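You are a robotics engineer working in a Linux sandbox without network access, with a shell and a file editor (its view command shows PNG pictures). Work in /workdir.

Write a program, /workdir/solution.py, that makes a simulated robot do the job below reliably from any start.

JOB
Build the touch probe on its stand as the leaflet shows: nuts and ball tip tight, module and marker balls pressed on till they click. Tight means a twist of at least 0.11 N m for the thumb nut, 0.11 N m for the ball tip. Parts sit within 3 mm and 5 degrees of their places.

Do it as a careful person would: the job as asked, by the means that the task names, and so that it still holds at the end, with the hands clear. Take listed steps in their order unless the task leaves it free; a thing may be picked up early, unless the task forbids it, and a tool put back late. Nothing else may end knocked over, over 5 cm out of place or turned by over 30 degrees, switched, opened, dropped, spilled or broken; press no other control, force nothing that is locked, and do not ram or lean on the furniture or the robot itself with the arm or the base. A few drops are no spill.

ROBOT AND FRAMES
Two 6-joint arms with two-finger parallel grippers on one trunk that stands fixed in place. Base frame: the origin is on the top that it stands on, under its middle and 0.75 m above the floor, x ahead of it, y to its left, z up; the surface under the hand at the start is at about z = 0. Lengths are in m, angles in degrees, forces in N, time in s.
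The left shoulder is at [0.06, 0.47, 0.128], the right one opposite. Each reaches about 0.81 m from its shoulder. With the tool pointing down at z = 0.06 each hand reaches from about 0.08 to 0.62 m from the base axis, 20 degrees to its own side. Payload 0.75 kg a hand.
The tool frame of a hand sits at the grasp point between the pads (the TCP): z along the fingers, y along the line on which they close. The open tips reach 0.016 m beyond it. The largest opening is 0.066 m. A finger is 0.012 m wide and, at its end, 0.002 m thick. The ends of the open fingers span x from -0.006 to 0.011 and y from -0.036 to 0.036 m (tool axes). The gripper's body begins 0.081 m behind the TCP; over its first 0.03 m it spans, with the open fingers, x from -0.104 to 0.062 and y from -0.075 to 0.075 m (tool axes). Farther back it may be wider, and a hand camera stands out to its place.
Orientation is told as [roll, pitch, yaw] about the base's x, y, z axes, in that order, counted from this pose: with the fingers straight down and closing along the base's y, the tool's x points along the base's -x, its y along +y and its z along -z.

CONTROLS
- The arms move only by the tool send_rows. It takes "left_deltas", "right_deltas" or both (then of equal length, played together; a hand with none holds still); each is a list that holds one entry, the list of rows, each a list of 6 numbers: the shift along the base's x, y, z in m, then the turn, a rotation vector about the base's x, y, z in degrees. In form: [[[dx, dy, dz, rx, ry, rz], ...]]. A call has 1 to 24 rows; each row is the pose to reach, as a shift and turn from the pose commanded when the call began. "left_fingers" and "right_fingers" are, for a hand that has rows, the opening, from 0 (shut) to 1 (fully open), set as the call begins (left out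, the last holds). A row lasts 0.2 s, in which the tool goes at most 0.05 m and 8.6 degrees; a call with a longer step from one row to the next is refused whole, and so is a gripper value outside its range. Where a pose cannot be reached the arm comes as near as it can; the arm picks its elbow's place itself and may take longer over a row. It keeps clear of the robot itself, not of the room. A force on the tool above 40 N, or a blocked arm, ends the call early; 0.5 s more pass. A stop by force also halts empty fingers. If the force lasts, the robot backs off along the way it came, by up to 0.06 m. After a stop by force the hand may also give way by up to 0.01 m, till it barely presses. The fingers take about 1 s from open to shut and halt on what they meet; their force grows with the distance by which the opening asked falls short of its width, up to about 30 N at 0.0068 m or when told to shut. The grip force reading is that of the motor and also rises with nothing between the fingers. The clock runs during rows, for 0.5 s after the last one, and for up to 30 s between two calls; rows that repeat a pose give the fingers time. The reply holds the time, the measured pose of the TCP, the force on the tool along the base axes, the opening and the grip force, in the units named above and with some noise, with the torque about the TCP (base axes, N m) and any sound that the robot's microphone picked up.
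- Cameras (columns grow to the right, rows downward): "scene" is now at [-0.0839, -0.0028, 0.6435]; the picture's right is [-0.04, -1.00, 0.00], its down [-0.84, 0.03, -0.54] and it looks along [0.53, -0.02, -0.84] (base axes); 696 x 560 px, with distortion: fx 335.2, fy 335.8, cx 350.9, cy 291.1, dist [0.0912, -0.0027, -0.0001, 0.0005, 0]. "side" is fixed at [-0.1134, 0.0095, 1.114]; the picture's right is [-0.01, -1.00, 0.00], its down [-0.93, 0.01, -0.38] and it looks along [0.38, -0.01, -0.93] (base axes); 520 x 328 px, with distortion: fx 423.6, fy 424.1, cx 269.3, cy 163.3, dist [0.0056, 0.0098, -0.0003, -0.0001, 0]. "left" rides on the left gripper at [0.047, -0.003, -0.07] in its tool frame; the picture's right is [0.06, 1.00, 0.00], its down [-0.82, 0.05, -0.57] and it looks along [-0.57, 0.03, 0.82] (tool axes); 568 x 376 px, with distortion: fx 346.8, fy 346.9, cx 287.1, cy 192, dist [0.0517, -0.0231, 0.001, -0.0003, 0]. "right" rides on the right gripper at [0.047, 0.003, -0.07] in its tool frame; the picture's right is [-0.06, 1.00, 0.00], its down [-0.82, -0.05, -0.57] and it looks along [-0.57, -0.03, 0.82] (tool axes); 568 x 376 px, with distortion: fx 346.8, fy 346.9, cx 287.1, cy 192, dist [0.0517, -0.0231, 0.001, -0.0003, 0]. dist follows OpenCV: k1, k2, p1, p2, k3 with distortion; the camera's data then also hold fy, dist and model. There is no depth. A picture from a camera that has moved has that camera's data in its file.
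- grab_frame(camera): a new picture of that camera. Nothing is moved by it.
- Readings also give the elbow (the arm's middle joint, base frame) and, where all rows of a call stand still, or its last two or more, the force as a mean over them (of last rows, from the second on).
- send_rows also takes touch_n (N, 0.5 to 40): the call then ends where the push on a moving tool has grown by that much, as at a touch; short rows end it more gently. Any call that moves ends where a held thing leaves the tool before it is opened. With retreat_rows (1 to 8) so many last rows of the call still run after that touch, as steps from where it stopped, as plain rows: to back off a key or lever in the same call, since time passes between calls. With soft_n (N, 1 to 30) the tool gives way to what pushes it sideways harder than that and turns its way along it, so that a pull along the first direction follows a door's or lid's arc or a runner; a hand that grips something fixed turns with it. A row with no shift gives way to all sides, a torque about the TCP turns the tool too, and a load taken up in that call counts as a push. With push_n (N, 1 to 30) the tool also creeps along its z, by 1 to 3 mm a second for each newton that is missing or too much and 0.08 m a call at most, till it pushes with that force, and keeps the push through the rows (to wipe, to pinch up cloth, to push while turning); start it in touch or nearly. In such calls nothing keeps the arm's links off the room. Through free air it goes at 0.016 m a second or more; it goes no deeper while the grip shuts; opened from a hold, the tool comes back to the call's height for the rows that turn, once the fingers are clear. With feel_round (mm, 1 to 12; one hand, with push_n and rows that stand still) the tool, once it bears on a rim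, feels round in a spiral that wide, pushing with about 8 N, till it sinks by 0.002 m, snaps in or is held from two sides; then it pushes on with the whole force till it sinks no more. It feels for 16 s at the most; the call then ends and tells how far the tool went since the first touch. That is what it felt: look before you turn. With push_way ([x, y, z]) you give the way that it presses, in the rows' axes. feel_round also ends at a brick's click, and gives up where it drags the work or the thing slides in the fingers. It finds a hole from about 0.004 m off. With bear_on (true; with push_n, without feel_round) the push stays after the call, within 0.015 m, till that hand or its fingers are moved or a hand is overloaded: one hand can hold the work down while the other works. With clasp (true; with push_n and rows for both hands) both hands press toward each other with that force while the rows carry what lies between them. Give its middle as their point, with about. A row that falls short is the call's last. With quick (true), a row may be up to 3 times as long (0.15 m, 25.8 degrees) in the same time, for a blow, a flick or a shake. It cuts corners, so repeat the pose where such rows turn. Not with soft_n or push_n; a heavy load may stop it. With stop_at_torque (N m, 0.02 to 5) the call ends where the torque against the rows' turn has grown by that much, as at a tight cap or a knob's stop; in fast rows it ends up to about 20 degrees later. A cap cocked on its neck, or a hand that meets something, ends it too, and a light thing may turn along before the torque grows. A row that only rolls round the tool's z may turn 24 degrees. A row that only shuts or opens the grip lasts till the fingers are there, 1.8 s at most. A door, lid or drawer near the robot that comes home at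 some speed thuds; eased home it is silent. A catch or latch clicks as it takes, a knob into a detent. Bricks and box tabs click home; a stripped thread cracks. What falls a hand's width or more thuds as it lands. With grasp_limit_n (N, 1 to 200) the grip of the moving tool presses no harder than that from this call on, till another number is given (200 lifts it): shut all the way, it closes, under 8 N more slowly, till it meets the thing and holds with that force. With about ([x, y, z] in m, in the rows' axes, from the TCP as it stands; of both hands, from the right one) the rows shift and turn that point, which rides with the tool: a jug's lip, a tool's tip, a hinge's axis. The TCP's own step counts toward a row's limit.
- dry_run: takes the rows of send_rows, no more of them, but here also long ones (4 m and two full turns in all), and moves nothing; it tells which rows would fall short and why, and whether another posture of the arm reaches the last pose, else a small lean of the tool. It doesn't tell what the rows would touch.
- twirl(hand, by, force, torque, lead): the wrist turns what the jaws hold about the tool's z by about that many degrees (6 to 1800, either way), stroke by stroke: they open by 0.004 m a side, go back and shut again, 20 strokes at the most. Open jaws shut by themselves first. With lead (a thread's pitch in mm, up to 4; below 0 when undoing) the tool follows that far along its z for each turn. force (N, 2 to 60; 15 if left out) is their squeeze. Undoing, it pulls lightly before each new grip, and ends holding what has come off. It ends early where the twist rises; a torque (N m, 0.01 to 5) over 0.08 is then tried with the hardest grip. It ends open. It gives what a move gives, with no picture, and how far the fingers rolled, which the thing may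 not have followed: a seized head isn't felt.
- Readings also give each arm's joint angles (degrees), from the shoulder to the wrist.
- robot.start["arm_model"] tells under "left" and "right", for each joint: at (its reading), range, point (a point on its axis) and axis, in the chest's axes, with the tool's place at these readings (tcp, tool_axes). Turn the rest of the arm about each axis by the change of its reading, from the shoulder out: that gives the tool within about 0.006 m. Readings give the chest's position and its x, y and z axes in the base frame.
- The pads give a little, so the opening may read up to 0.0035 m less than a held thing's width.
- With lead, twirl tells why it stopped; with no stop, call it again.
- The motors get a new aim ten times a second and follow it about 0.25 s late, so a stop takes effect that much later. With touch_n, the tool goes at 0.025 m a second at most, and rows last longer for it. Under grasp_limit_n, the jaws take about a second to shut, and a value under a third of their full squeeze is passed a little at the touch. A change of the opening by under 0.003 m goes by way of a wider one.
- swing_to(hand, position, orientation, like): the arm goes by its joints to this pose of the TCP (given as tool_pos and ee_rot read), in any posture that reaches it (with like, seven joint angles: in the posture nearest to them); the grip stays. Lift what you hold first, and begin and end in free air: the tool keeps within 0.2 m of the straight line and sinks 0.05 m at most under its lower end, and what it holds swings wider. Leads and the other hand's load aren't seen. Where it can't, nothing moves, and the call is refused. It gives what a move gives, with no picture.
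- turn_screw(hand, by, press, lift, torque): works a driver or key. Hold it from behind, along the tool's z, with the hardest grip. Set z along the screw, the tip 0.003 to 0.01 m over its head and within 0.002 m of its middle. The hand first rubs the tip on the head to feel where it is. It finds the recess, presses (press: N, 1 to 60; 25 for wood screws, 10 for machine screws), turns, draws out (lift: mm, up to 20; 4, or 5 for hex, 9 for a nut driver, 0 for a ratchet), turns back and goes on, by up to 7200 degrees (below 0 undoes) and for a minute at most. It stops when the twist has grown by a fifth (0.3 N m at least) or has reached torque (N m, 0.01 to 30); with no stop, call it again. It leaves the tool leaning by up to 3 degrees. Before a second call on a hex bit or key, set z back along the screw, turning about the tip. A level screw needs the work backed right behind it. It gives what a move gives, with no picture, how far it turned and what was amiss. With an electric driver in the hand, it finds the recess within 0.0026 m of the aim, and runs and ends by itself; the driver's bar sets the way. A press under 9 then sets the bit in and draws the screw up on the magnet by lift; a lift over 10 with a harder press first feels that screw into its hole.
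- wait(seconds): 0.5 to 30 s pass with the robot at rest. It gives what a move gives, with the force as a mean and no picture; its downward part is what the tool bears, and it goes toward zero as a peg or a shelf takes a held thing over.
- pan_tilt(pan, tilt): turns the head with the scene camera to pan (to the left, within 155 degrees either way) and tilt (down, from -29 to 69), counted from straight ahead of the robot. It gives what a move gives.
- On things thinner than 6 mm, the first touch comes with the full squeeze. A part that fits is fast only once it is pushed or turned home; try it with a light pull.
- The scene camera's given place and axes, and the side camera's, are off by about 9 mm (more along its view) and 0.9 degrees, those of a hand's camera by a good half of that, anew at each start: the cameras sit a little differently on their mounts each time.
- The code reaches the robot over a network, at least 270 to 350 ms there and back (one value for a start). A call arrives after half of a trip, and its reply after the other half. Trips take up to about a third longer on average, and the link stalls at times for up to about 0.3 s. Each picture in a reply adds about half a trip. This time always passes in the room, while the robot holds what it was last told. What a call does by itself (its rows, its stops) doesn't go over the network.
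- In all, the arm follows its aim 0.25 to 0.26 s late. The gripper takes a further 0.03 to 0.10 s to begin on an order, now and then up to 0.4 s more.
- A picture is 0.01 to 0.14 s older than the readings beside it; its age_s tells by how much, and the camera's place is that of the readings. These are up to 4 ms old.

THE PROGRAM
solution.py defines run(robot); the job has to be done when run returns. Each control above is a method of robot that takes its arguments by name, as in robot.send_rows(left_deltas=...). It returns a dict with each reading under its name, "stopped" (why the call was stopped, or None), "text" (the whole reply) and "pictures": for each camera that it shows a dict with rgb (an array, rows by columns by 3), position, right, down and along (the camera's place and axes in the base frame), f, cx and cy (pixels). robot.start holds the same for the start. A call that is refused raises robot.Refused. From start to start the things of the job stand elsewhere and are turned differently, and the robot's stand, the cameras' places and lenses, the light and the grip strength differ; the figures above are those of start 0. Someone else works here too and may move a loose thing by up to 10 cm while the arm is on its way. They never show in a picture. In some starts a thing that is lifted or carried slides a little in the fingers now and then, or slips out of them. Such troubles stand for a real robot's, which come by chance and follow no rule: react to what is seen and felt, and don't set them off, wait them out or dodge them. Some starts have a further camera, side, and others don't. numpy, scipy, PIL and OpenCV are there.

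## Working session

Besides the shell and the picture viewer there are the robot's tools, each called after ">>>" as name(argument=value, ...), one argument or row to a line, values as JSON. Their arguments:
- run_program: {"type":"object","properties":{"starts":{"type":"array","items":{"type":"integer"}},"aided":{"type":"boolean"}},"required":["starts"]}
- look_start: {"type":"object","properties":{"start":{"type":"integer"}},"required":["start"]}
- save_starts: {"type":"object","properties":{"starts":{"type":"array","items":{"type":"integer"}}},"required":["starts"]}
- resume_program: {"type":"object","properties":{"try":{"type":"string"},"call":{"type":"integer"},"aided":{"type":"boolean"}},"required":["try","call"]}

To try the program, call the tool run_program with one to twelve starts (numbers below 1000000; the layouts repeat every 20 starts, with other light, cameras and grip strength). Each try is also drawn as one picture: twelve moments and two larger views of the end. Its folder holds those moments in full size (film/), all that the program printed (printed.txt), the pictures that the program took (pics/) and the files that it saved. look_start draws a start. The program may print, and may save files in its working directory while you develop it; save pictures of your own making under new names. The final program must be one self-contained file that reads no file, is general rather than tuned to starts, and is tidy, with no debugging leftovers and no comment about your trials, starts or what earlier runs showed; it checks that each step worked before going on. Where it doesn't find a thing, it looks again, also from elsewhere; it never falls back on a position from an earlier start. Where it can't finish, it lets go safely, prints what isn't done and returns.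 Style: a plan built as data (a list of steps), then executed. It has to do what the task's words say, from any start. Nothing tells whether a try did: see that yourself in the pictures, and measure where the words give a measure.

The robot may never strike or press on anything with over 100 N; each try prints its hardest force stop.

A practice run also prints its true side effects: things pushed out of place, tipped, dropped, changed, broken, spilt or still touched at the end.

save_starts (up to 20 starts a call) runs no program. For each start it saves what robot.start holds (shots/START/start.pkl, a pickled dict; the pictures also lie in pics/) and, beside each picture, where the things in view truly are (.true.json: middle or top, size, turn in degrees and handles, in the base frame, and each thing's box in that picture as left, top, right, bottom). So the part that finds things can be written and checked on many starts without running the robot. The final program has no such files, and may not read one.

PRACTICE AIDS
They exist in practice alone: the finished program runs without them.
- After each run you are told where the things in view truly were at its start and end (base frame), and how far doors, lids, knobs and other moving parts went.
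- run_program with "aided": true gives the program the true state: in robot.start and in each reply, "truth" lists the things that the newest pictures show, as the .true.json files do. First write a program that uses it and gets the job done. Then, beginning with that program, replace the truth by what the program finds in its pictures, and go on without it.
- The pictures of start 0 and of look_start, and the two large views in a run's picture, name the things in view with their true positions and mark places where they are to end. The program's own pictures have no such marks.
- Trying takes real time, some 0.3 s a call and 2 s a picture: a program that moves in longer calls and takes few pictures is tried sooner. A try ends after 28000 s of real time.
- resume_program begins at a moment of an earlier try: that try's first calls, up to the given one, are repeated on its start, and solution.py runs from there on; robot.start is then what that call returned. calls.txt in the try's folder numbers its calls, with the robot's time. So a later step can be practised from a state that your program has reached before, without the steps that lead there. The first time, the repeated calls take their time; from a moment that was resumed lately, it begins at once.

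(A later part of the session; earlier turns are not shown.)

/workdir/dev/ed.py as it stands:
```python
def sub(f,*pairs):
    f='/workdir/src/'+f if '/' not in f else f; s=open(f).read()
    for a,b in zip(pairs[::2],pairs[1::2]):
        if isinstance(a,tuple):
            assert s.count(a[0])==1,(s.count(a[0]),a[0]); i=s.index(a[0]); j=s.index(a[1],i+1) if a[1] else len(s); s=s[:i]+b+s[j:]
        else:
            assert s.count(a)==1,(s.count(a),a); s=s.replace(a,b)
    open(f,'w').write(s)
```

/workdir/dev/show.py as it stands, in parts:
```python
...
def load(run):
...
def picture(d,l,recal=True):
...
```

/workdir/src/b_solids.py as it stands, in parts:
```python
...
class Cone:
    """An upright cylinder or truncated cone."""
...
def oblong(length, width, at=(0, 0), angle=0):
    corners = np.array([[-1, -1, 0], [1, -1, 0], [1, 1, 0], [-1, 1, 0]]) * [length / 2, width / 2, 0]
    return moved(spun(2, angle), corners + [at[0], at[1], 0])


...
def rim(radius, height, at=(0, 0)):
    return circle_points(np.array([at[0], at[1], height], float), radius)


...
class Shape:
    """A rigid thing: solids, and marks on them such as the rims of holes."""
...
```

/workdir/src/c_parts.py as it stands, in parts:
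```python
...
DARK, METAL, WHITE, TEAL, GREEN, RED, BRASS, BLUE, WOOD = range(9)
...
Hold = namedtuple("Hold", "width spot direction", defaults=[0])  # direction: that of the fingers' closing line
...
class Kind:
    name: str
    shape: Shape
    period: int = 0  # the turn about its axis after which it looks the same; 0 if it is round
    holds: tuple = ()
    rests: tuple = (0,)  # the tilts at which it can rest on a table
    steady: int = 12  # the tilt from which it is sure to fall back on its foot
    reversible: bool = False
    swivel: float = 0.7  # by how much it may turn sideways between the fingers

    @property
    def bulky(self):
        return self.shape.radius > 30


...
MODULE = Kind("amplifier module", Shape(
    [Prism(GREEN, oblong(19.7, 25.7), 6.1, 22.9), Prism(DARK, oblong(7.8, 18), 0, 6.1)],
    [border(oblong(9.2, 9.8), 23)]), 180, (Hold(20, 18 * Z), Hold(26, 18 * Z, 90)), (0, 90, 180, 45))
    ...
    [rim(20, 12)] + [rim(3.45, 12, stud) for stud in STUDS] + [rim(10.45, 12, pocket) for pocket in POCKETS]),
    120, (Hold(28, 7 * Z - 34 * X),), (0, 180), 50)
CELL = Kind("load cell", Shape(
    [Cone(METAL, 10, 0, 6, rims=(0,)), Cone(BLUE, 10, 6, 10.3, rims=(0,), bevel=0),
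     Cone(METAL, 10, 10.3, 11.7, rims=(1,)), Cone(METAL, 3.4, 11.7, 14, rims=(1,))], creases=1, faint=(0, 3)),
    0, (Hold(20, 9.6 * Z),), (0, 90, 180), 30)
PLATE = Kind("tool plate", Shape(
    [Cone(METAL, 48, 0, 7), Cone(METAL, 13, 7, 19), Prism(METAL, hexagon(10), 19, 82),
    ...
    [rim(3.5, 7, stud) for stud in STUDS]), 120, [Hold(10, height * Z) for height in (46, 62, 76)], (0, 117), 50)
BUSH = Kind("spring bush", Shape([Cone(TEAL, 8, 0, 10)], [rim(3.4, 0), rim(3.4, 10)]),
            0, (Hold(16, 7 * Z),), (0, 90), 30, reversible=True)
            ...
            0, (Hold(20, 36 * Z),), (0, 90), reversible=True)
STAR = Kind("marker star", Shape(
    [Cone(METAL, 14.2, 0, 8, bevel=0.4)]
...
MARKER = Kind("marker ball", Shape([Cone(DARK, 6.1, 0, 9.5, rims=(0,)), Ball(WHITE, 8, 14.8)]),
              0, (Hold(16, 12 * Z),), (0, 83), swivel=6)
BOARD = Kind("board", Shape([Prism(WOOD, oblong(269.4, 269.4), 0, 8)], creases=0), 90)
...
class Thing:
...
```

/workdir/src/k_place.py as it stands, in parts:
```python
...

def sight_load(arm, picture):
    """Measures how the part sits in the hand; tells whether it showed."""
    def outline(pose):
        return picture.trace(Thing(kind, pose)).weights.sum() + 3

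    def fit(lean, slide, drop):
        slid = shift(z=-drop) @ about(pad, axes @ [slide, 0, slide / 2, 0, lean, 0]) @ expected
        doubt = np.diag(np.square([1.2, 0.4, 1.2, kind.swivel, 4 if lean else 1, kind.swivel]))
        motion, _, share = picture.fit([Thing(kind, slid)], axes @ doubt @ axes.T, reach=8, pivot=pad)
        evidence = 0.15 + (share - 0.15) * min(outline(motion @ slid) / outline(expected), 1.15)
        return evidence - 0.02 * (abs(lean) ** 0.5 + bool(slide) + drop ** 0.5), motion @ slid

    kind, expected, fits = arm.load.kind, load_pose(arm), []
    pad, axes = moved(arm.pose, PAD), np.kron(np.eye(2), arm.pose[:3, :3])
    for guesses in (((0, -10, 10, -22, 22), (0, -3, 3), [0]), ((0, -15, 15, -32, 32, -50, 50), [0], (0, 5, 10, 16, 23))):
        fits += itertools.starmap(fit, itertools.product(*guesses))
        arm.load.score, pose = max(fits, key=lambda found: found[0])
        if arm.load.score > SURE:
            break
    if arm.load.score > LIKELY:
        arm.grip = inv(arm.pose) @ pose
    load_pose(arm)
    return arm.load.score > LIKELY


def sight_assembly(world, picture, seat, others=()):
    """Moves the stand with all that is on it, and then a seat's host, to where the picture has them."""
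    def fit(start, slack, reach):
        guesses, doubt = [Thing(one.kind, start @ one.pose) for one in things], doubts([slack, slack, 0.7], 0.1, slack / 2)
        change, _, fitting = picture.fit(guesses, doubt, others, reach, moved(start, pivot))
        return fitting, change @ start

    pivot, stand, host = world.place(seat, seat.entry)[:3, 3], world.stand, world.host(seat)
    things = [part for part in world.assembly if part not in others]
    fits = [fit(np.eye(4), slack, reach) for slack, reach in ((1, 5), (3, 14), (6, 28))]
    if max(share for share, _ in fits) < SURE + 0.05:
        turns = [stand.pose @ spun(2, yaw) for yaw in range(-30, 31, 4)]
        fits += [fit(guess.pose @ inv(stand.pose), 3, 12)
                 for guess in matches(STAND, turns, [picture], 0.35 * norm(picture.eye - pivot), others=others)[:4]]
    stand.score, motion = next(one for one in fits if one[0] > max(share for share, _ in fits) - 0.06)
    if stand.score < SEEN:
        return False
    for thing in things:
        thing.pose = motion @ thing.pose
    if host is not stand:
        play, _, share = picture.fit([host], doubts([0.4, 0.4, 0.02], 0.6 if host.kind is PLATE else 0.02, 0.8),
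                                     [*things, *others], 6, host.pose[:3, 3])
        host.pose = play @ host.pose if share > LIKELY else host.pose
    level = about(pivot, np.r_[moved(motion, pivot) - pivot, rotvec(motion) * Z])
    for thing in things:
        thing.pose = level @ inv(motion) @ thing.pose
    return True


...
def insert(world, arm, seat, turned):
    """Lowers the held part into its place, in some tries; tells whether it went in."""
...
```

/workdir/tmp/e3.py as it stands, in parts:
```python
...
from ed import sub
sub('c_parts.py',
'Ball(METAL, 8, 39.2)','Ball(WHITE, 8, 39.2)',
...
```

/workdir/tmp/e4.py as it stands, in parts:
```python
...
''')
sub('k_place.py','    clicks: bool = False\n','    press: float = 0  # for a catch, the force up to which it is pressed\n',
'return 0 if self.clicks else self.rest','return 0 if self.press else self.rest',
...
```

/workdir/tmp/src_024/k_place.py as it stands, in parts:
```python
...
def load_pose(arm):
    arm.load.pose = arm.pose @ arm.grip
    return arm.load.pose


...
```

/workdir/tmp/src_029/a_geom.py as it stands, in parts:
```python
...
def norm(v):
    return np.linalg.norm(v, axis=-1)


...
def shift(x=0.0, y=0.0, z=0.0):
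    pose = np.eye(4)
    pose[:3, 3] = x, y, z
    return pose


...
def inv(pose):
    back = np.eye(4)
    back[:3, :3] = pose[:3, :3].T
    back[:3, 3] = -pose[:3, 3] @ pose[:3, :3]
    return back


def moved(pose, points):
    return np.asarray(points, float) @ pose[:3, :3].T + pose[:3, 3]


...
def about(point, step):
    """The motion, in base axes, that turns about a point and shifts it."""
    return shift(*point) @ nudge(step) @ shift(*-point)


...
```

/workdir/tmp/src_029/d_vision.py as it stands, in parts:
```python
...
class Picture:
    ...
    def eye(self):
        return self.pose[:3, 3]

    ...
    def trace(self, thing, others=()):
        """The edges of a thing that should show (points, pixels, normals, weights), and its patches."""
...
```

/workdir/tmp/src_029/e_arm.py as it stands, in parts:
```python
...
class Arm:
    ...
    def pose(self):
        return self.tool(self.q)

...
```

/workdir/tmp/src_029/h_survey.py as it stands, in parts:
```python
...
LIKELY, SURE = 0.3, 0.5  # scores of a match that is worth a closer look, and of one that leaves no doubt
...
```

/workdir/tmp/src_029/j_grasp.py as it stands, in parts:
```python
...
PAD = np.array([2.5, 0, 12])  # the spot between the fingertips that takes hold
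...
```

View /workdir/tmp/a.png

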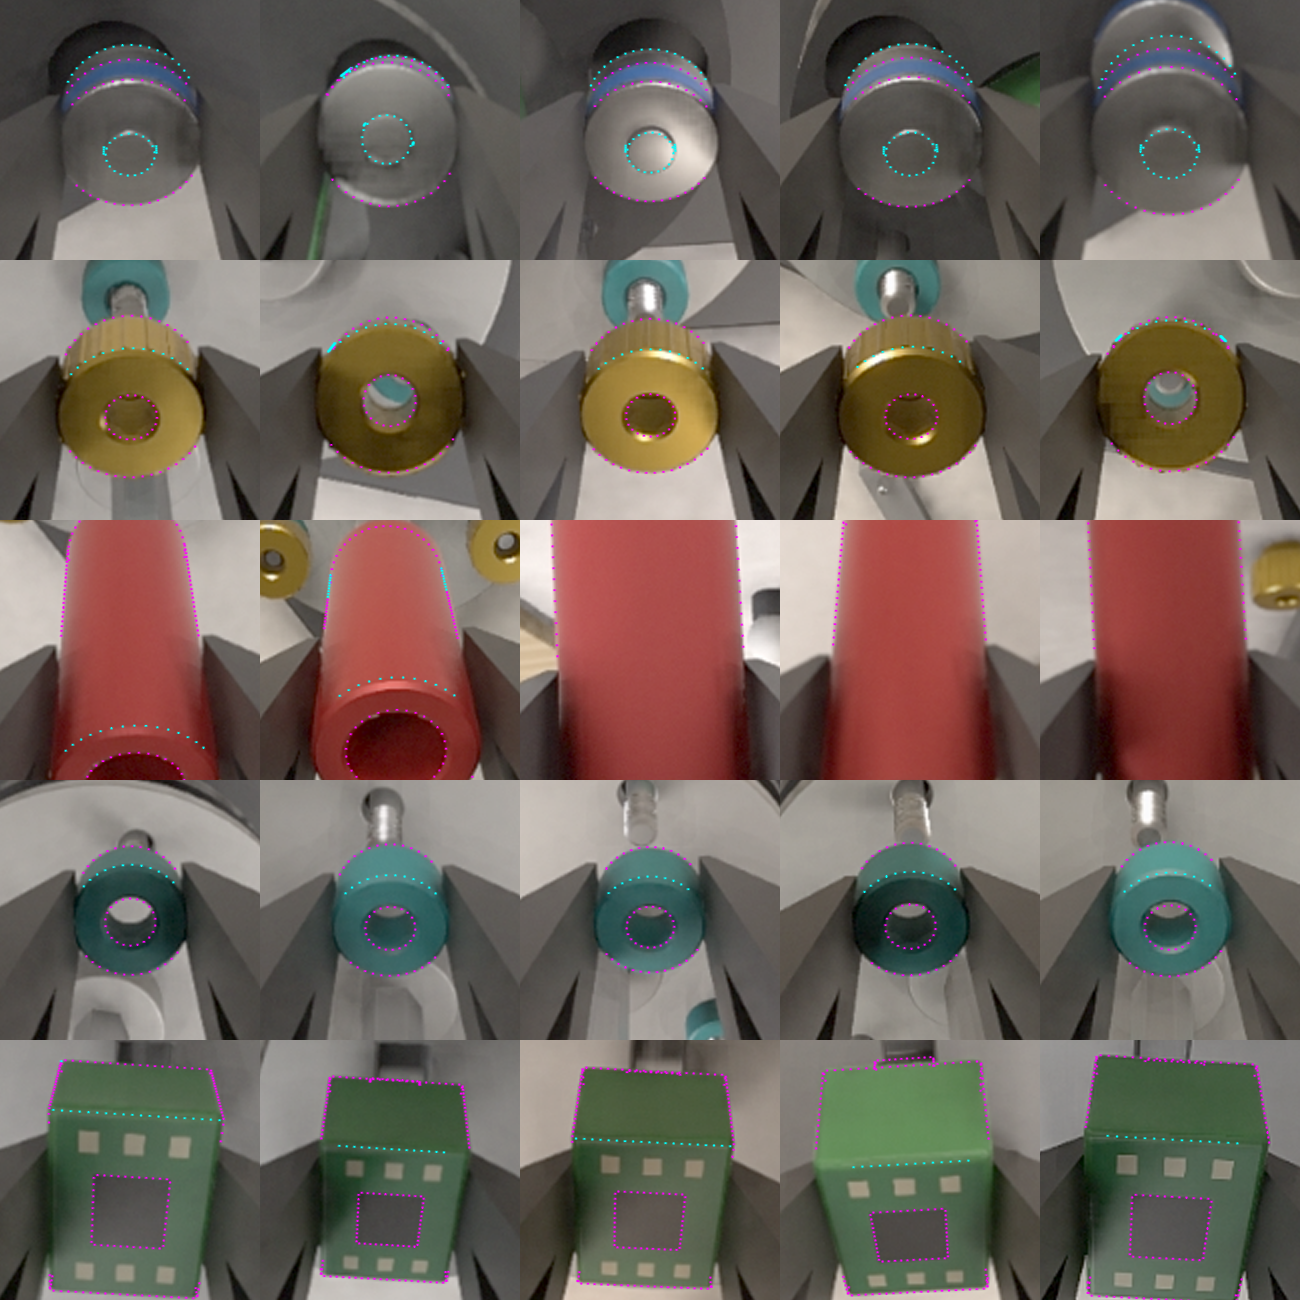

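```bash
cd /workdir && python - <<'E'
import sys; sys.path.insert(0,'dev')
from ed import sub
sub('c_parts.py',
"    swivel: float = 0.7  # by how much it may turn sideways between the fingers\n","    play: tuple = (0.6, 0.8, 0.8)  # by how much it tends to turn between the fingers, about the tool's axes\n",
"swivel=6)","play=(5, 3, 5))",
"(0, 180), 50)\nTIP","(0, 180), 50, play=(0.6, 5, 0.8))\nTIP",
"oblong(19.7, 25.7)","oblong(19.6, 25.25)",
("CELL = Kind","PLATE = Kind"),'''CELL = Kind("load cell", Shape(
    [Cone(METAL, 10.17, 0, 5.9, rims=(0,)), Cone(BLUE, 10.17, 5.9, 10.3, rims=(0,), bevel=0),
     Cone(METAL, 10.17, 10.3, 11.7, rims=(1,)), Cone(METAL, 3.55, 11.7, 14, rims=(1,))], creases=1, faint=(0, 3)),
    0, (Hold(20, 9.6 * Z),), (0, 90, 180), 30)
''',
("BUSH = Kind","STAR = Kind"),'''BUSH = Kind("spring bush", Shape([Cone(TEAL, 8.07, 0, 10)], [rim(3.35, 0), rim(3.35, 10)]),
            0, (Hold(16, 7 * Z),), (0, 90), 30, reversible=True)
NUT = Kind("thumb nut", Shape(
    [Cone(BRASS, 6.8, 0, 4.4, rims=(0,)), Cone(BRASS, 10.14, 4.4, 14.8)], [rim(3.4, 0), rim(3.4, 14.8)]),
    0, (Hold(20, 10 * Z),), (0, 90, 180), 22)
STEM = Kind("probe stem", Shape([Cone(RED, 10.42, 0, 55, bevel=0.12)], [rim(6.05, 0), rim(6.05, 55)]),
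            0, (Hold(21, 36 * Z),), (0, 90), reversible=True)
''')
sub('k_place.py',("def sight_load","def sight_assembly"),'''def sight_load(arm, picture):
    """Measures how the part sits in the hand; tells whether it showed."""
    def outline(pose):
        return picture.trace(Thing(kind, pose)).weights.sum() + 3

    def fit(lean, slide, drop):
        slid = shift(z=-drop) @ about(pad, axes @ [slide, 0, slide / 2, 0, lean, 0]) @ expected
        doubt = np.diag(np.square([1.2, 0.4, 1.2, *kind.play]) + [0, 0, 0, 0, abs(lean), 0])
        motion, _, share = picture.fit([Thing(kind, slid)], axes @ doubt @ axes.T, reach=8, pivot=pad)
        evidence = 0.15 + (share - 0.15) * min(outline(motion @ slid) / outline(expected), 1.1)
        oddity = min(0.05 * (abs(lean) / kind.play[1]) ** 0.5, 0.22) + 0.02 * (bool(slide) + drop ** 0.5)
        return evidence - oddity, motion @ slid

    kind, expected, fits = arm.load.kind, load_pose(arm), []
    pad, axes = moved(arm.pose, PAD), np.kron(np.eye(2), arm.pose[:3, :3])
    for guesses in (((0, -7, 7), (0, -2.5, 2.5), (0, 3)), ((0, -14, 14, -24, 24, -38, 38), [0], (0, 6, 10, 16, 23))):
        fits += itertools.starmap(fit, itertools.product(*guesses))
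        arm.load.score, pose = max(fits, key=lambda found: found[0])
        if arm.load.score > SURE + 0.15:
            break
    if arm.load.score > LIKELY:
        arm.grip = inv(arm.pose) @ pose
    load_pose(arm)
    return arm.load.score > LIKELY


''')
E
time python tmp/t87.py ' ' | cut -c1-170
```

```text
t40 963 star lean 0 true 8 [-7.3 -3.4 -0.4  1.9  3.2  0.8  0.7]
t46 831 star lean 20 true 6 [-4.  -3.7 -2.6  1.9  4.4  1.1  0.7]
t54 429 cell lean 0 true 0 [ 0.7 18.9 16.3 15.  14.3 12.5  0.5]
t80 488 ball lean 0 true 4 [-3.6 17.6 -3.1 -1.6 -0.7 -0.7  0.5]
t88 190 star lean 0 true 6 [-5.5 -5.4 -0.6  3.2  3.6  0.5  0.5]
103 943 star lean 20 true 5 [-4.9 -4.  -0.8  0.2  1.4  1.2  0.6]
108 905 stem lean 19 true 1 [-0.8 -0.6 -0.2  3.4  3.  -0.3  0.4]
108 945 star lean 20 true 4 [-3.8 -3.8 -2.7  1.5  1.5 -0.5  0.4]
115 1032 ball lean 20 true 7 [-6.6 25.2 -4.9 -0.9 -0.8 -0.5  0.5]
115 1207 ball lean 0 true 5 [-4.6  7.  -4.  -0.7 -0.2  0.2  0.6]
amplifier module 24 tilt rms [0.64 0.56 0.59] z mean [-0.88 -0.95 -0.33] sd [0.92 0.42 0.54] score [0.6  0.75 0.81]
sensor ring 21 tilt rms [0.48 0.49 0.48] z mean [0.93 0.34 0.34] sd [1.24 0.31 0.31] score [0.74 0.76 0.79]
load cell 63 tilt rms [0.54 2.99 2.12] z mean [1.84 1.71 0.75] sd [1.95 1.77 1.62] score [0.51 0.67 0.75]
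tool plate 18 tilt rms [0.5  0.47 0.53] z mean [1.02 0.37 0.3 ] sd [2.09 0.46 0.41] score [0.56 0.62 0.69]
spring bush 33 tilt rms [1.07 2.3  1.15] z mean [0.71 0.71 0.3 ] sd [1.21 0.89 0.81] score [0.67 0.7  0.77]
thumb nut 29 tilt rms [0.57 1.29 0.56] z mean [1.46 1.11 0.41] sd [1.18 0.97 0.77] score [0.65 0.69 0.75]
probe stem 16 tilt rms [1.14 0.86 0.77] z mean [3.5  2.9  0.61] sd [1.96 1.83 0.66] score [0.45 0.68 0.8 ]
marker star 19 tilt rms [2.76 2.17 1.  ] z mean [1.21 1.73 0.23] sd [2.46 2.28 0.81] score [0.4  0.57 0.66]
ball tip 17 tilt rms [0.56 0.6  0.6 ] z mean [-0.08 -0.3  -0.3 ] sd [1.4  0.71 0.71] score [0.64 0.65 0.71]
marker ball 24 tilt rms [2.26 9.81 1.55] z mean [-0.79 -0.43 -0.44] sd [1.03 0.41 0.61] score [0.49 0.58 0.76]
real	1m43.275s
user	1m39.481s
sys	0m0.261s
```

View /workdir/tmp/a.png

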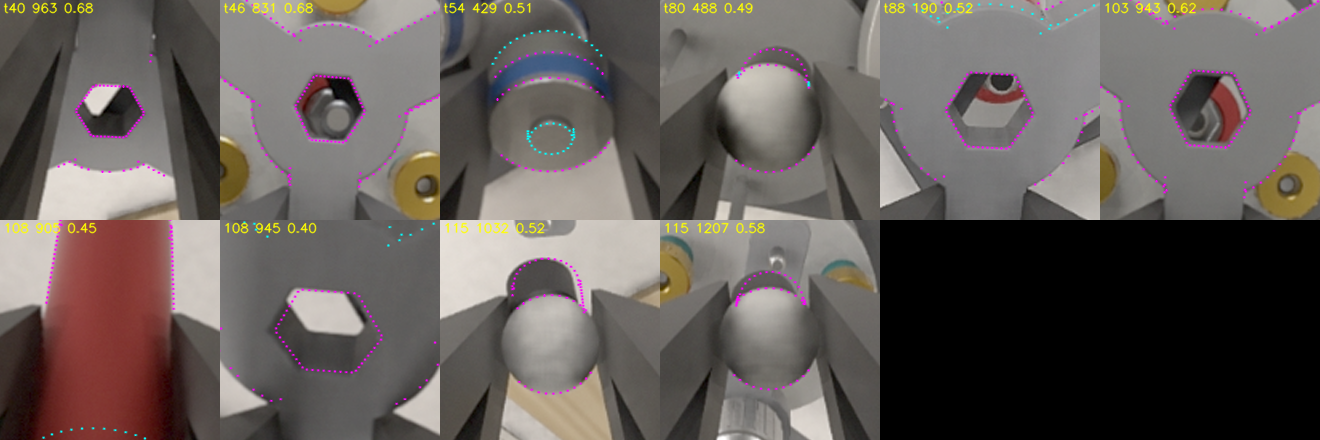

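```bash
cd /workdir && python - <<'E'
import sys; sys.path.insert(0,'dev')
from ed import sub
sub('k_place.py',("def sight_load","def sight_assembly"),'''def sight_load(arm, picture):
    """Measures how the part sits in the hand; tells whether it showed."""
    def outline(pose):
        return picture.trace(Thing(kind, pose)).weights.sum() + 3

    def fit(slip):
        slid, doubt = about(pad, axes @ slip) @ expected, np.diag(play ** 2 + np.abs(slip) * 0.7)
        motion, _, share = picture.fit([Thing(kind, slid)], axes @ doubt @ axes.T, reach=9, pivot=pad)
        evidence = 0.15 + (share - 0.15) * min(outline(motion @ slid) / outline(expected), 1.1)
        return evidence - 0.04 * np.clip(norm(slip / play) - 1.5, 0, 28) ** 0.5, motion @ slid

    kind, expected, fits = arm.load.kind, load_pose(arm), []
    pad, axes, play = moved(arm.pose, PAD), np.kron(np.eye(2), arm.pose[:3, :3]), np.r_[1.2, 0.4, 1.4, kind.play]
    slight = 1.8 * play * np.r_[[np.zeros(6)], np.eye(6), -np.eye(6)]
    gross = [np.r_[-drop * arm.pose[2, :3], lean * Y] for drop in (0, 5, 9, 15, 22) for lean in range(-40, 41, 10)]
    for slips in (slight, gross):
        fits += map(fit, slips)
        arm.load.score, pose = max(fits, key=lambda found: found[0])
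        if arm.load.score > SURE + 0.12:
            break
    if arm.load.score > LIKELY:
        arm.grip = inv(arm.pose) @ pose
    load_pose(arm)
    return arm.load.score > LIKELY


''')
E
time python tmp/t87.py ' ' | cut -c1-170
```

```text
t40 963 star lean 0 true 8 [-7.3 -3.4 -1.8  1.9  3.2  1.2  0.7]
t46 831 star lean 20 true 6 [-4.  -3.7 -1.5  1.9  4.4  1.1  0.7]
t54 429 cell lean 0 true 0 [ 0.7 18.9 19.5 15.  14.3 13.7  0.5]
t80 488 ball lean 0 true 4 [-3.6 17.6 -0.5 -1.6 -0.7 -0.1  0.7]
t88 190 star lean 0 true 6 [-5.5 -5.4 -3.5  3.2  3.6  1.1  0.5]
103 943 star lean 20 true 5 [-4.9 -4.  -0.6  0.2  1.4  1.4  0.7]
108 945 star lean 20 true 4 [-3.8 -3.8 -0.4  1.5  1.5  1.9  0.6]
115 1032 ball lean 20 true 7 [-6.6 25.2  0.1 -0.9 -0.8 -0.7  0.8]
115 1207 ball lean 0 true 5 [-4.6  7.  -0.3 -0.7 -0.2 -0.   0.7]
amplifier module 24 tilt rms [0.64 0.56 0.73] z mean [-0.88 -0.95 -0.28] sd [0.92 0.42 0.58] score [0.69 0.76 0.81]
sensor ring 21 tilt rms [0.48 0.49 0.49] z mean [0.93 0.34 0.35] sd [1.24 0.31 0.31] score [0.74 0.76 0.79]
load cell 63 tilt rms [0.54 2.99 2.6 ] z mean [1.84 1.71 0.78] sd [1.95 1.77 1.73] score [0.48 0.69 0.76]
tool plate 18 tilt rms [0.5  0.47 0.52] z mean [1.02 0.37 0.29] sd [2.09 0.46 0.45] score [0.62 0.63 0.7 ]
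spring bush 33 tilt rms [1.07 2.3  0.99] z mean [0.71 0.71 0.48] sd [1.21 0.89 0.78] score [0.69 0.74 0.79]
thumb nut 29 tilt rms [0.57 1.29 0.61] z mean [1.46 1.11 0.51] sd [1.18 0.97 0.66] score [0.67 0.71 0.76]
probe stem 16 tilt rms [1.14 0.86 0.82] z mean [3.5 2.9 0.6] sd [1.96 1.83 0.66] score [0.76 0.77 0.84]
marker star 19 tilt rms [2.76 2.17 1.09] z mean [1.21 1.73 0.75] sd [2.46 2.28 0.89] score [0.52 0.62 0.68]
ball tip 17 tilt rms [0.56 0.6  0.74] z mean [-0.08 -0.3  -0.35] sd [1.4  0.71 0.74] score [0.64 0.66 0.72]
marker ball 24 tilt rms [2.26 9.81 0.35] z mean [-0.79 -0.43 -0.23] sd [1.03 0.41 0.35] score [0.68 0.7  0.77]
real	1m8.663s
user	1m6.378s
sys	0m0.340s
```

```bash
cd /workdir && wc -l src/*.py && cat src/a_geom.py src/b_solids.py src/c_parts.py
```

```text
  120 src/a_geom.py
  170 src/b_solids.py
  100 src/c_parts.py
  201 src/d_vision.py
  249 src/e_arm.py
  144 src/f_world.py
  102 src/g_calibrate.py
  175 src/h_survey.py
  109 src/i_inspect.py
  144 src/j_grasp.py
  210 src/k_place.py
   58 src/l_screw.py
  151 src/m_plan.py
 1933 total
"""Builds the touch probe on its stand, as the leaflet shows.

Lengths are in millimetres and angles in degrees; poses are 4 x 4 matrices.
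"""
import itertools
from collections import namedtuple
from contextlib import suppress
from copy import copy
from dataclasses import dataclass
from functools import cached_property, lru_cache
from operator import attrgetter

import cv2
import numpy as np
from scipy.optimize import least_squares
from scipy.spatial.transform import Rotation

# ---------------------------------------------------------------- poses

X, Y, Z = np.eye(3)
RAD = np.pi / 180


def unit(v):
    return v / np.maximum(np.linalg.norm(v, axis=-1, keepdims=True), 1e-12)


def norm(v):
    return np.linalg.norm(v, axis=-1)


def wrap(angle, period=360.0):
    return (angle + period / 2) % period - period / 2


def shift(x=0.0, y=0.0, z=0.0):
    pose = np.eye(4)
    pose[:3, 3] = x, y, z
    return pose


def turn(rotvec):
    pose = np.eye(4)
    pose[:3, :3] = cv2.Rodrigues(np.asarray(rotvec, float) * RAD)[0]
    return pose


def spun(axis, angle):
    """A turn about the x, y or z axis, given by its index."""
    pose, i, j = np.eye(4), (axis + 1) % 3, (axis + 2) % 3
    pose[i, i] = pose[j, j] = np.cos(angle * RAD)
    pose[j, i] = np.sin(angle * RAD)
    pose[i, j] = -pose[j, i]
    return pose


def nudge(step):
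    """The pose of a shift followed by a rotation vector."""
    return shift(*step[:3]) @ turn(step[3:6])


def inv(pose):
    back = np.eye(4)
    back[:3, :3] = pose[:3, :3].T
    back[:3, 3] = -pose[:3, 3] @ pose[:3, :3]
    return back


def moved(pose, points):
    return np.asarray(points, float) @ pose[:3, :3].T + pose[:3, 3]


def rotvec(pose):
    return Rotation.from_matrix(pose[:3, :3]).as_rotvec(degrees=True)


def step_between(start, end):
    """Shift and rotation vector, in base axes, that lead from one pose to another."""
    return np.r_[end[:3, 3] - start[:3, 3], rotvec(end @ inv(start))]


def stepped(start, step):
    end = turn(step[3:]) @ start
    end[:3, 3] = start[:3, 3] + step[:3]
    return end


def about(point, step):
    """The motion, in base axes, that turns about a point and shifts it."""
    return shift(*point) @ nudge(step) @ shift(*-point)


def frame(origin, z_axis, x_hint=X):
    """A pose with the given z axis, its x axis as near as can be to the hint."""
    z_axis = unit(np.asarray(z_axis, float))
    y_axis = np.cross(z_axis, x_hint)
    y_axis = unit(y_axis if np.linalg.norm(y_axis) > 1e-3 else np.cross(z_axis, np.roll(x_hint, 1)))
    pose = shift(*origin)
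    pose[:3, :3] = np.c_[np.cross(y_axis, z_axis), y_axis, z_axis]
    return pose


def heading(angle):
    angle = np.asarray(angle, float) * RAD
    return np.stack([np.cos(angle), np.sin(angle), 0 * angle], -1)


def bearing(v):
    return np.arctan2(v[1], v[0]) / RAD


def angle_between(a, b):
    return np.arccos(np.clip(unit(a) @ unit(b), -1, 1)) / RAD


def tilt(pose):
    return angle_between(pose[:3, 2], Z)


DOWN = turn(180 * Y)
from a_geom import *

# ---------------------------------------------------------------- solids
# A solid is convex and of one colour. It has bounding planes, patches (points on its surface, with
# normals as long as the area they stand for), and it gives points and tangents on its edges.


def samples(length):
    """How many points stand for an edge of this length."""
    return int(min(max(round(2.2 * length ** 0.75), 2), 110))


def line_points(start, end):
    count = samples(norm(end - start))
    share = (np.arange(count)[:, None] + 0.5) / count
    return np.hstack([start + share * (end - start), 0 * share + unit(end - start)])


def circle_points(centre, radius, axes=np.eye(3)):
    angles = np.linspace(0, 360, samples(6.3 * radius), endpoint=False)
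    return np.hstack([centre + radius * heading(angles) @ axes.T, heading(angles + 90) @ axes.T])


def outside(across, along):
    """The distance from a solid, given the distances from its side and from its nearer end."""
    return np.hypot(np.maximum(across, 0), np.maximum(along, 0)) + np.minimum(np.maximum(across, along), 0)


class Cone:
    """An upright cylinder or truncated cone."""

    def __init__(self, colour, radius, low, high, top_radius=None, at=(0, 0), rims=(0, 1), bevel=0.25):
        self.colour, self.radii = colour, (radius, top_radius or radius)
        self.ends = np.array([[at[0], at[1], low], [at[0], at[1], high]], float)
        self.slope = (self.radii[0] - self.radii[1]) / (high - low)
        self.rims = [circle_points(self.ends[i] + (1 - 2 * i) * bevel * Z, self.radii[i] - bevel) for i in rims]
        around = heading(np.arange(0, 360, 10 if radius > 20 else 20))
        self.corners = np.concatenate([end + r * around for end, r in zip(self.ends, self.radii)])
        normals = unit(around + self.slope * Z)
        offsets = -np.sum(normals * (self.ends[0] + np.cos(np.pi / len(around)) * radius * around), 1)
        self.planes = np.r_[np.c_[normals, offsets], [[0, 0, -1, low], [0, 0, 1, -high]]]
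        share = np.pi / len(around)
        self.patches = np.concatenate(
            [np.c_[self.ends.mean(0) + np.mean(self.radii) * around, normals * 2 * share * radius * (high - low)]]
            + [np.c_[end + 0.75 * r * around, 0 * around + way * share * r * r]
               for end, r, way in zip(self.ends, self.radii, (-Z, Z))])

    def edges(self, eye):
        sight = eye - self.ends[0]
        graze = (self.radii[0] - self.slope * sight[2]) / max(np.hypot(*sight[:2]), 1e-6)
        if abs(graze) >= 1:
            return self.rims
        sides = heading(bearing(sight) + np.array([-1, 1]) * np.arccos(graze) / RAD)
        return self.rims + [line_points(*(self.ends + np.outer(self.radii, side))) for side in sides]

    def distance(self, points):
        low, high = self.ends[:, 2]
        radius = self.radii[0] - self.slope * (np.clip(points[..., 2], low, high) - low)
        return outside(norm(points[..., :2] - self.ends[0, :2]) - radius,
                       np.maximum(low - points[..., 2], points[..., 2] - high))


class Ball:
    def __init__(self, colour, radius, height):
        self.colour, self.radius, self.centre = colour, radius, height * Z
        level = np.linspace(-1, 1, 90)[:, None]
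        normals = heading(137.5 * np.arange(90)) * np.sqrt(1 - level ** 2) + level * Z
        self.corners = self.centre + radius * normals
        self.planes = np.c_[normals, -normals @ self.centre - 0.96 * radius]
        self.patches = np.c_[self.corners, normals * 4 * np.pi * radius ** 2 / 45][::2]

    def edges(self, eye):
        sight = eye - self.centre
        share = min(self.radius ** 2 / (sight @ sight), 0.9)
        return [circle_points(self.centre + share * sight, self.radius * np.sqrt(1 - share),
                              frame((0, 0, 0), sight)[:3, :3])]

    def distance(self, points):
        return norm(points - self.centre) - self.radius


class Prism:
    """An upright prism on a convex outline that runs anticlockwise."""

    def __init__(self, colour, outline, low, high, sides=None):
        self.colour, self.low, self.high = colour, low, high
        foot, top = outline + low * Z, outline + high * Z
        self.corners = np.r_[foot, top]
        runs = np.roll(outline, -1, 0) - outline
        normals = unit(np.cross(runs, Z))
        self.planes = np.r_[np.c_[normals, -np.sum(normals * foot, 1)], [[0, 0, -1, low], [0, 0, 1, -high]]]
        lines = [(ring[i], ring[i] + runs[i]) for ring in (foot, top) for i in sides or range(len(ring))]
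        self.lines = [np.concatenate([line_points(*ends) for ends in lines + ([] if sides else [*zip(foot, top)])])]
        middle = outline.mean(0)
        wedges = np.cross(outline - middle, runs) / 6
        self.patches = np.concatenate([
            np.r_[np.c_[spots + (low + high) / 2 * Z, np.cross(runs, Z) * (high - low) / 3],
                  np.c_[0.7 * spots + 0.3 * middle + high * Z, wedges],
                  np.c_[0.7 * spots + 0.3 * middle + low * Z, -wedges]]
            for spots in (outline + share * runs for share in (0.2, 0.5, 0.8))])

    def edges(self, eye):
        return self.lines

    def distance(self, points):
        return outside((points @ self.planes[:-2, :3].T + self.planes[:-2, 3]).max(-1),
                       np.maximum(self.low - points[..., 2], points[..., 2] - self.high))


def oblong(length, width, at=(0, 0), angle=0):
    corners = np.array([[-1, -1, 0], [1, -1, 0], [1, 1, 0], [-1, 1, 0]]) * [length / 2, width / 2, 0]
    return moved(spun(2, angle), corners + [at[0], at[1], 0])


def hexagon(flats):
    return heading(np.arange(30, 360, 60)) * flats / 3 ** 0.5


def rim(radius, height, at=(0, 0)):
    return circle_points(np.array([at[0], at[1], height], float), radius)


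def border(outline, height):
    return np.concatenate([line_points(a + height * Z, b + height * Z)
                           for a, b in zip(outline, np.roll(outline, -1, 0))])


class Shape:
    """A rigid thing: solids, and marks on them such as the rims of holes."""

    def __init__(self, solids, marks=(), creases=0.35, faint=()):
        self.creases = creases  # the weight of an edge that isn't on its solid's outline
        self.faint = faint  # the indices of the solids that mirror their surroundings and hardly show
        self.solids, self.marks = list(solids), np.concatenate([np.zeros((0, 6)), *marks])
        self.corners = np.concatenate([solid.corners for solid in self.solids])
        self.patches = np.concatenate([solid.patches for solid in self.solids])
        self.colours = np.concatenate([[solid.colour] * len(solid.patches) for solid in self.solids])
        self.height = self.corners[:, 2].max()
        self.radius = norm(self.corners[:, :2]).max()
        self.middle = Z * (self.height + self.corners[:, 2].min()) / 2
        self.size = norm(self.corners - self.middle).max()

    def entered(self, eye, points, margin=-0.35):
        """Where the rays from the eye through the points enter each solid, grown by the margin: 1 is at the point."""
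        found = []
        for solid in self.solids:
            rate = solid.planes[:, :3] @ (points - eye).T + 1e-9
            cross = (margin - solid.planes[:, :3] @ eye - solid.planes[:, 3])[:, None] / rate
            enter = np.maximum(np.where(rate < 0, cross, 0).max(0), 0)
            found.append(np.where(enter < np.where(rate > 0, cross, np.inf).min(0), enter, np.inf))
        return np.array(found)

    def aspect(self, eye):
        """What an eye sees: edges with their weights, and patches with their areas and colours."""
        groups = [np.concatenate([np.zeros((0, 6)), *solid.edges(eye)]) for solid in self.solids]
        owners = np.repeat(np.arange(len(groups)), [len(group) for group in groups])
        edges = np.concatenate(groups + [self.marks])
        facing = np.sum(unit(eye - self.patches[:, :3]) * self.patches[:, 3:], 1)
        front = np.flatnonzero(facing > 0.25 * norm(self.patches[:, 3:]))
        entered = self.entered(eye, np.r_[edges, self.patches[front]][:, :3])
        on_outline = np.isinf(entered[owners, np.arange(len(owners))])
        weights = np.where(on_outline, 1, self.creases) * np.where(np.isin(owners, self.faint), 0.3, 1)
        weights = np.r_[weights, np.ones(len(self.marks))]
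        edge_seen, patch_seen = np.split(entered.min(0) > 1, [len(edges)])
        edge_seen, front = edge_seen & (weights > 0), front[patch_seen]
        return edges[edge_seen], weights[edge_seen], self.patches[front, :3], facing[front], self.colours[front]

    def distance(self, points):
        """Each point's distance from the shape; below zero inside it."""
        return np.min([solid.distance(points) for solid in self.solids], 0)
from b_solids import *

# ---------------------------------------------------------------- the parts of the probe
# Each part's frame lies at its foot, with z along its axis as it is built in.

DARK, METAL, WHITE, TEAL, GREEN, RED, BRASS, BLUE, WOOD = range(9)
THIRDS = (0, 120, 240)
STUDS = [36 * heading(angle) for angle in THIRDS]
POCKETS = [34 * heading(angle + 60) for angle in THIRDS]
PINS = [50 * heading(angle) for angle in THIRDS]
Hold = namedtuple("Hold", "width spot direction", defaults=[0])  # direction: that of the fingers' closing line


@dataclass(eq=False)
class Kind:
    name: str
    shape: Shape
    period: int = 0  # the turn about its axis after which it looks the same; 0 if it is round
    holds: tuple = ()
    rests: tuple = (0,)  # the tilts at which it can rest on a table
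    steady: int = 12  # the tilt from which it is sure to fall back on its foot
    reversible: bool = False
    play: tuple = (0.6, 0.8, 0.8)  # by how much it tends to turn between the fingers, about the tool's axes

    @property
    def bulky(self):
        return self.shape.radius > 30


STAND = Kind("stand", Shape(
    [Prism(DARK, oblong(129.4, 129.4), 2.4, 13.4), Cone(METAL, 48.1, 25.8, 36.1)]
    + [Cone(METAL, 2.85, 36, 83, at=stud, rims=()) for stud in STUDS]
    + [Cone(METAL, 2.85, 83, 84.2, 1.9, at=stud, rims=(1,), bevel=0) for stud in STUDS],
    [border(oblong(9.2, 19.1), 36)], creases=0), 360)
MODULE = Kind("amplifier module", Shape(
    [Prism(GREEN, oblong(19.6, 25.25), 6.1, 22.9), Prism(DARK, oblong(7.8, 18), 0, 6.1)],
    [border(oblong(9.2, 9.8), 23)]), 180, (Hold(20, 18 * Z), Hold(26, 18 * Z, 90)), (0, 90, 180, 45))
RING = Kind("sensor ring", Shape(
    [Cone(DARK, 48, 0, 12)],
    [rim(20, 12)] + [rim(3.45, 12, stud) for stud in STUDS] + [rim(10.45, 12, pocket) for pocket in POCKETS]),
    120, (Hold(28, 7 * Z - 34 * X),), (0, 180), 50)
CELL = Kind("load cell", Shape(
    [Cone(METAL, 10.17, 0, 5.9, rims=(0,)), Cone(BLUE, 10.17, 5.9, 10.3, rims=(0,), bevel=0),
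     Cone(METAL, 10.17, 10.3, 11.7, rims=(1,)), Cone(METAL, 3.55, 11.7, 14, rims=(1,))], creases=1, faint=(0, 3)),
    0, (Hold(20, 9.6 * Z),), (0, 90, 180), 30)
PLATE = Kind("tool plate", Shape(
    [Cone(METAL, 48, 0, 7), Cone(METAL, 13, 7, 19), Prism(METAL, hexagon(10), 19, 82),
     Cone(METAL, 3, 82, 93, rims=(1,))],
    [rim(3.5, 7, stud) for stud in STUDS]), 120, [Hold(10, height * Z) for height in (46, 62, 76)], (0, 117), 50)
BUSH = Kind("spring bush", Shape([Cone(TEAL, 8.07, 0, 10)], [rim(3.35, 0), rim(3.35, 10)]),
            0, (Hold(16, 7 * Z),), (0, 90), 30, reversible=True)
NUT = Kind("thumb nut", Shape(
    [Cone(BRASS, 6.8, 0, 4.4, rims=(0,)), Cone(BRASS, 10.14, 4.4, 14.8)], [rim(3.4, 0), rim(3.4, 14.8)]),
    0, (Hold(20, 10 * Z),), (0, 90, 180), 22)
STEM = Kind("probe stem", Shape([Cone(RED, 10.42, 0, 55, bevel=0.12)], [rim(6.05, 0), rim(6.05, 55)]),
            0, (Hold(21, 36 * Z),), (0, 90), reversible=True)
STAR = Kind("marker star", Shape(
    [Cone(METAL, 14.2, 0, 8, bevel=0.4)]
    + [Prism(METAL, oblong(48, 12.8, (34, 0), angle), 0, 8, sides=(0, 1, 2)) for angle in THIRDS]
    + [Cone(METAL, 1.8, 8, 14.4, at=pin, rims=(1,)) for pin in PINS],
    [border(hexagon(10.8), 8)]), 120, (Hold(13, 5.5 * Z + 22 * X, 90),), (0, 180), 50, play=(0.6, 5, 0.8))
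TIP = Kind("ball tip", Shape(
    [Cone(METAL, 11, 0, 14), Cone(METAL, 10, 14, 18.7, 3.85, rims=()), Cone(METAL, 3.85, 18.7, 33, rims=()),
     Ball(WHITE, 8, 39.2)], [rim(3.5, 0)], creases=0.8, faint=(2,)), 0, (Hold(22, 8.5 * Z),), (0, 95), 22)
MARKER = Kind("marker ball", Shape([Cone(DARK, 6.1, 0, 9.5, rims=(0,)), Ball(WHITE, 8, 14.8)]),
              0, (Hold(16, 12 * Z),), (0, 83), play=(5, 3, 5))
BOARD = Kind("board", Shape([Prism(WOOD, oblong(269.4, 269.4), 0, 8)], creases=0), 90)
PEGS = (Kind("pegs of kit A", Shape([Prism(DARK, oblong(25, 38, (-60, 70)), 8, 15),
                                     Cone(METAL, 4.5, 8, 18, at=(-60, -55))]), 360),
        Kind("pegs of kit B", Shape([Cone(METAL, 2.4, 8, 14, at=(x, y)) for x in (20, -35) for y in (100, 52.5, 5)]
                                    + [Cone(METAL, 5, 8, 20, at=(20, -85))]), 360))
KIT = {RING: 1, PLATE: 1, STAR: 1, MODULE: 1, STEM: 1, BUSH: 3, NUT: 3, TIP: 1, CELL: 3, MARKER: 3}


@dataclass(eq=False)
class Thing:
    kind: Kind
    pose: np.ndarray
    score: float = 1.0
    seat: object = None  # where on the stand it is built in
    tries: int = 0  # how often a hand has gone for it

    @property
    def middle(self):
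        return moved(self.pose, self.kind.shape.middle)

    @property
    def bottom(self):
        return moved(self.pose, self.kind.shape.corners)[:, 2].min()

    @property
    def top(self):
        return moved(self.pose, self.kind.shape.corners)[:, 2].max()

    def distance(self, points):
        return self.kind.shape.distance(moved(inv(self.pose), points))

    def hides(self, eye, points, margin):
        back = inv(self.pose)
        return self.kind.shape.entered(moved(back, eye), moved(back, points), margin).min(0) < 0.99
```

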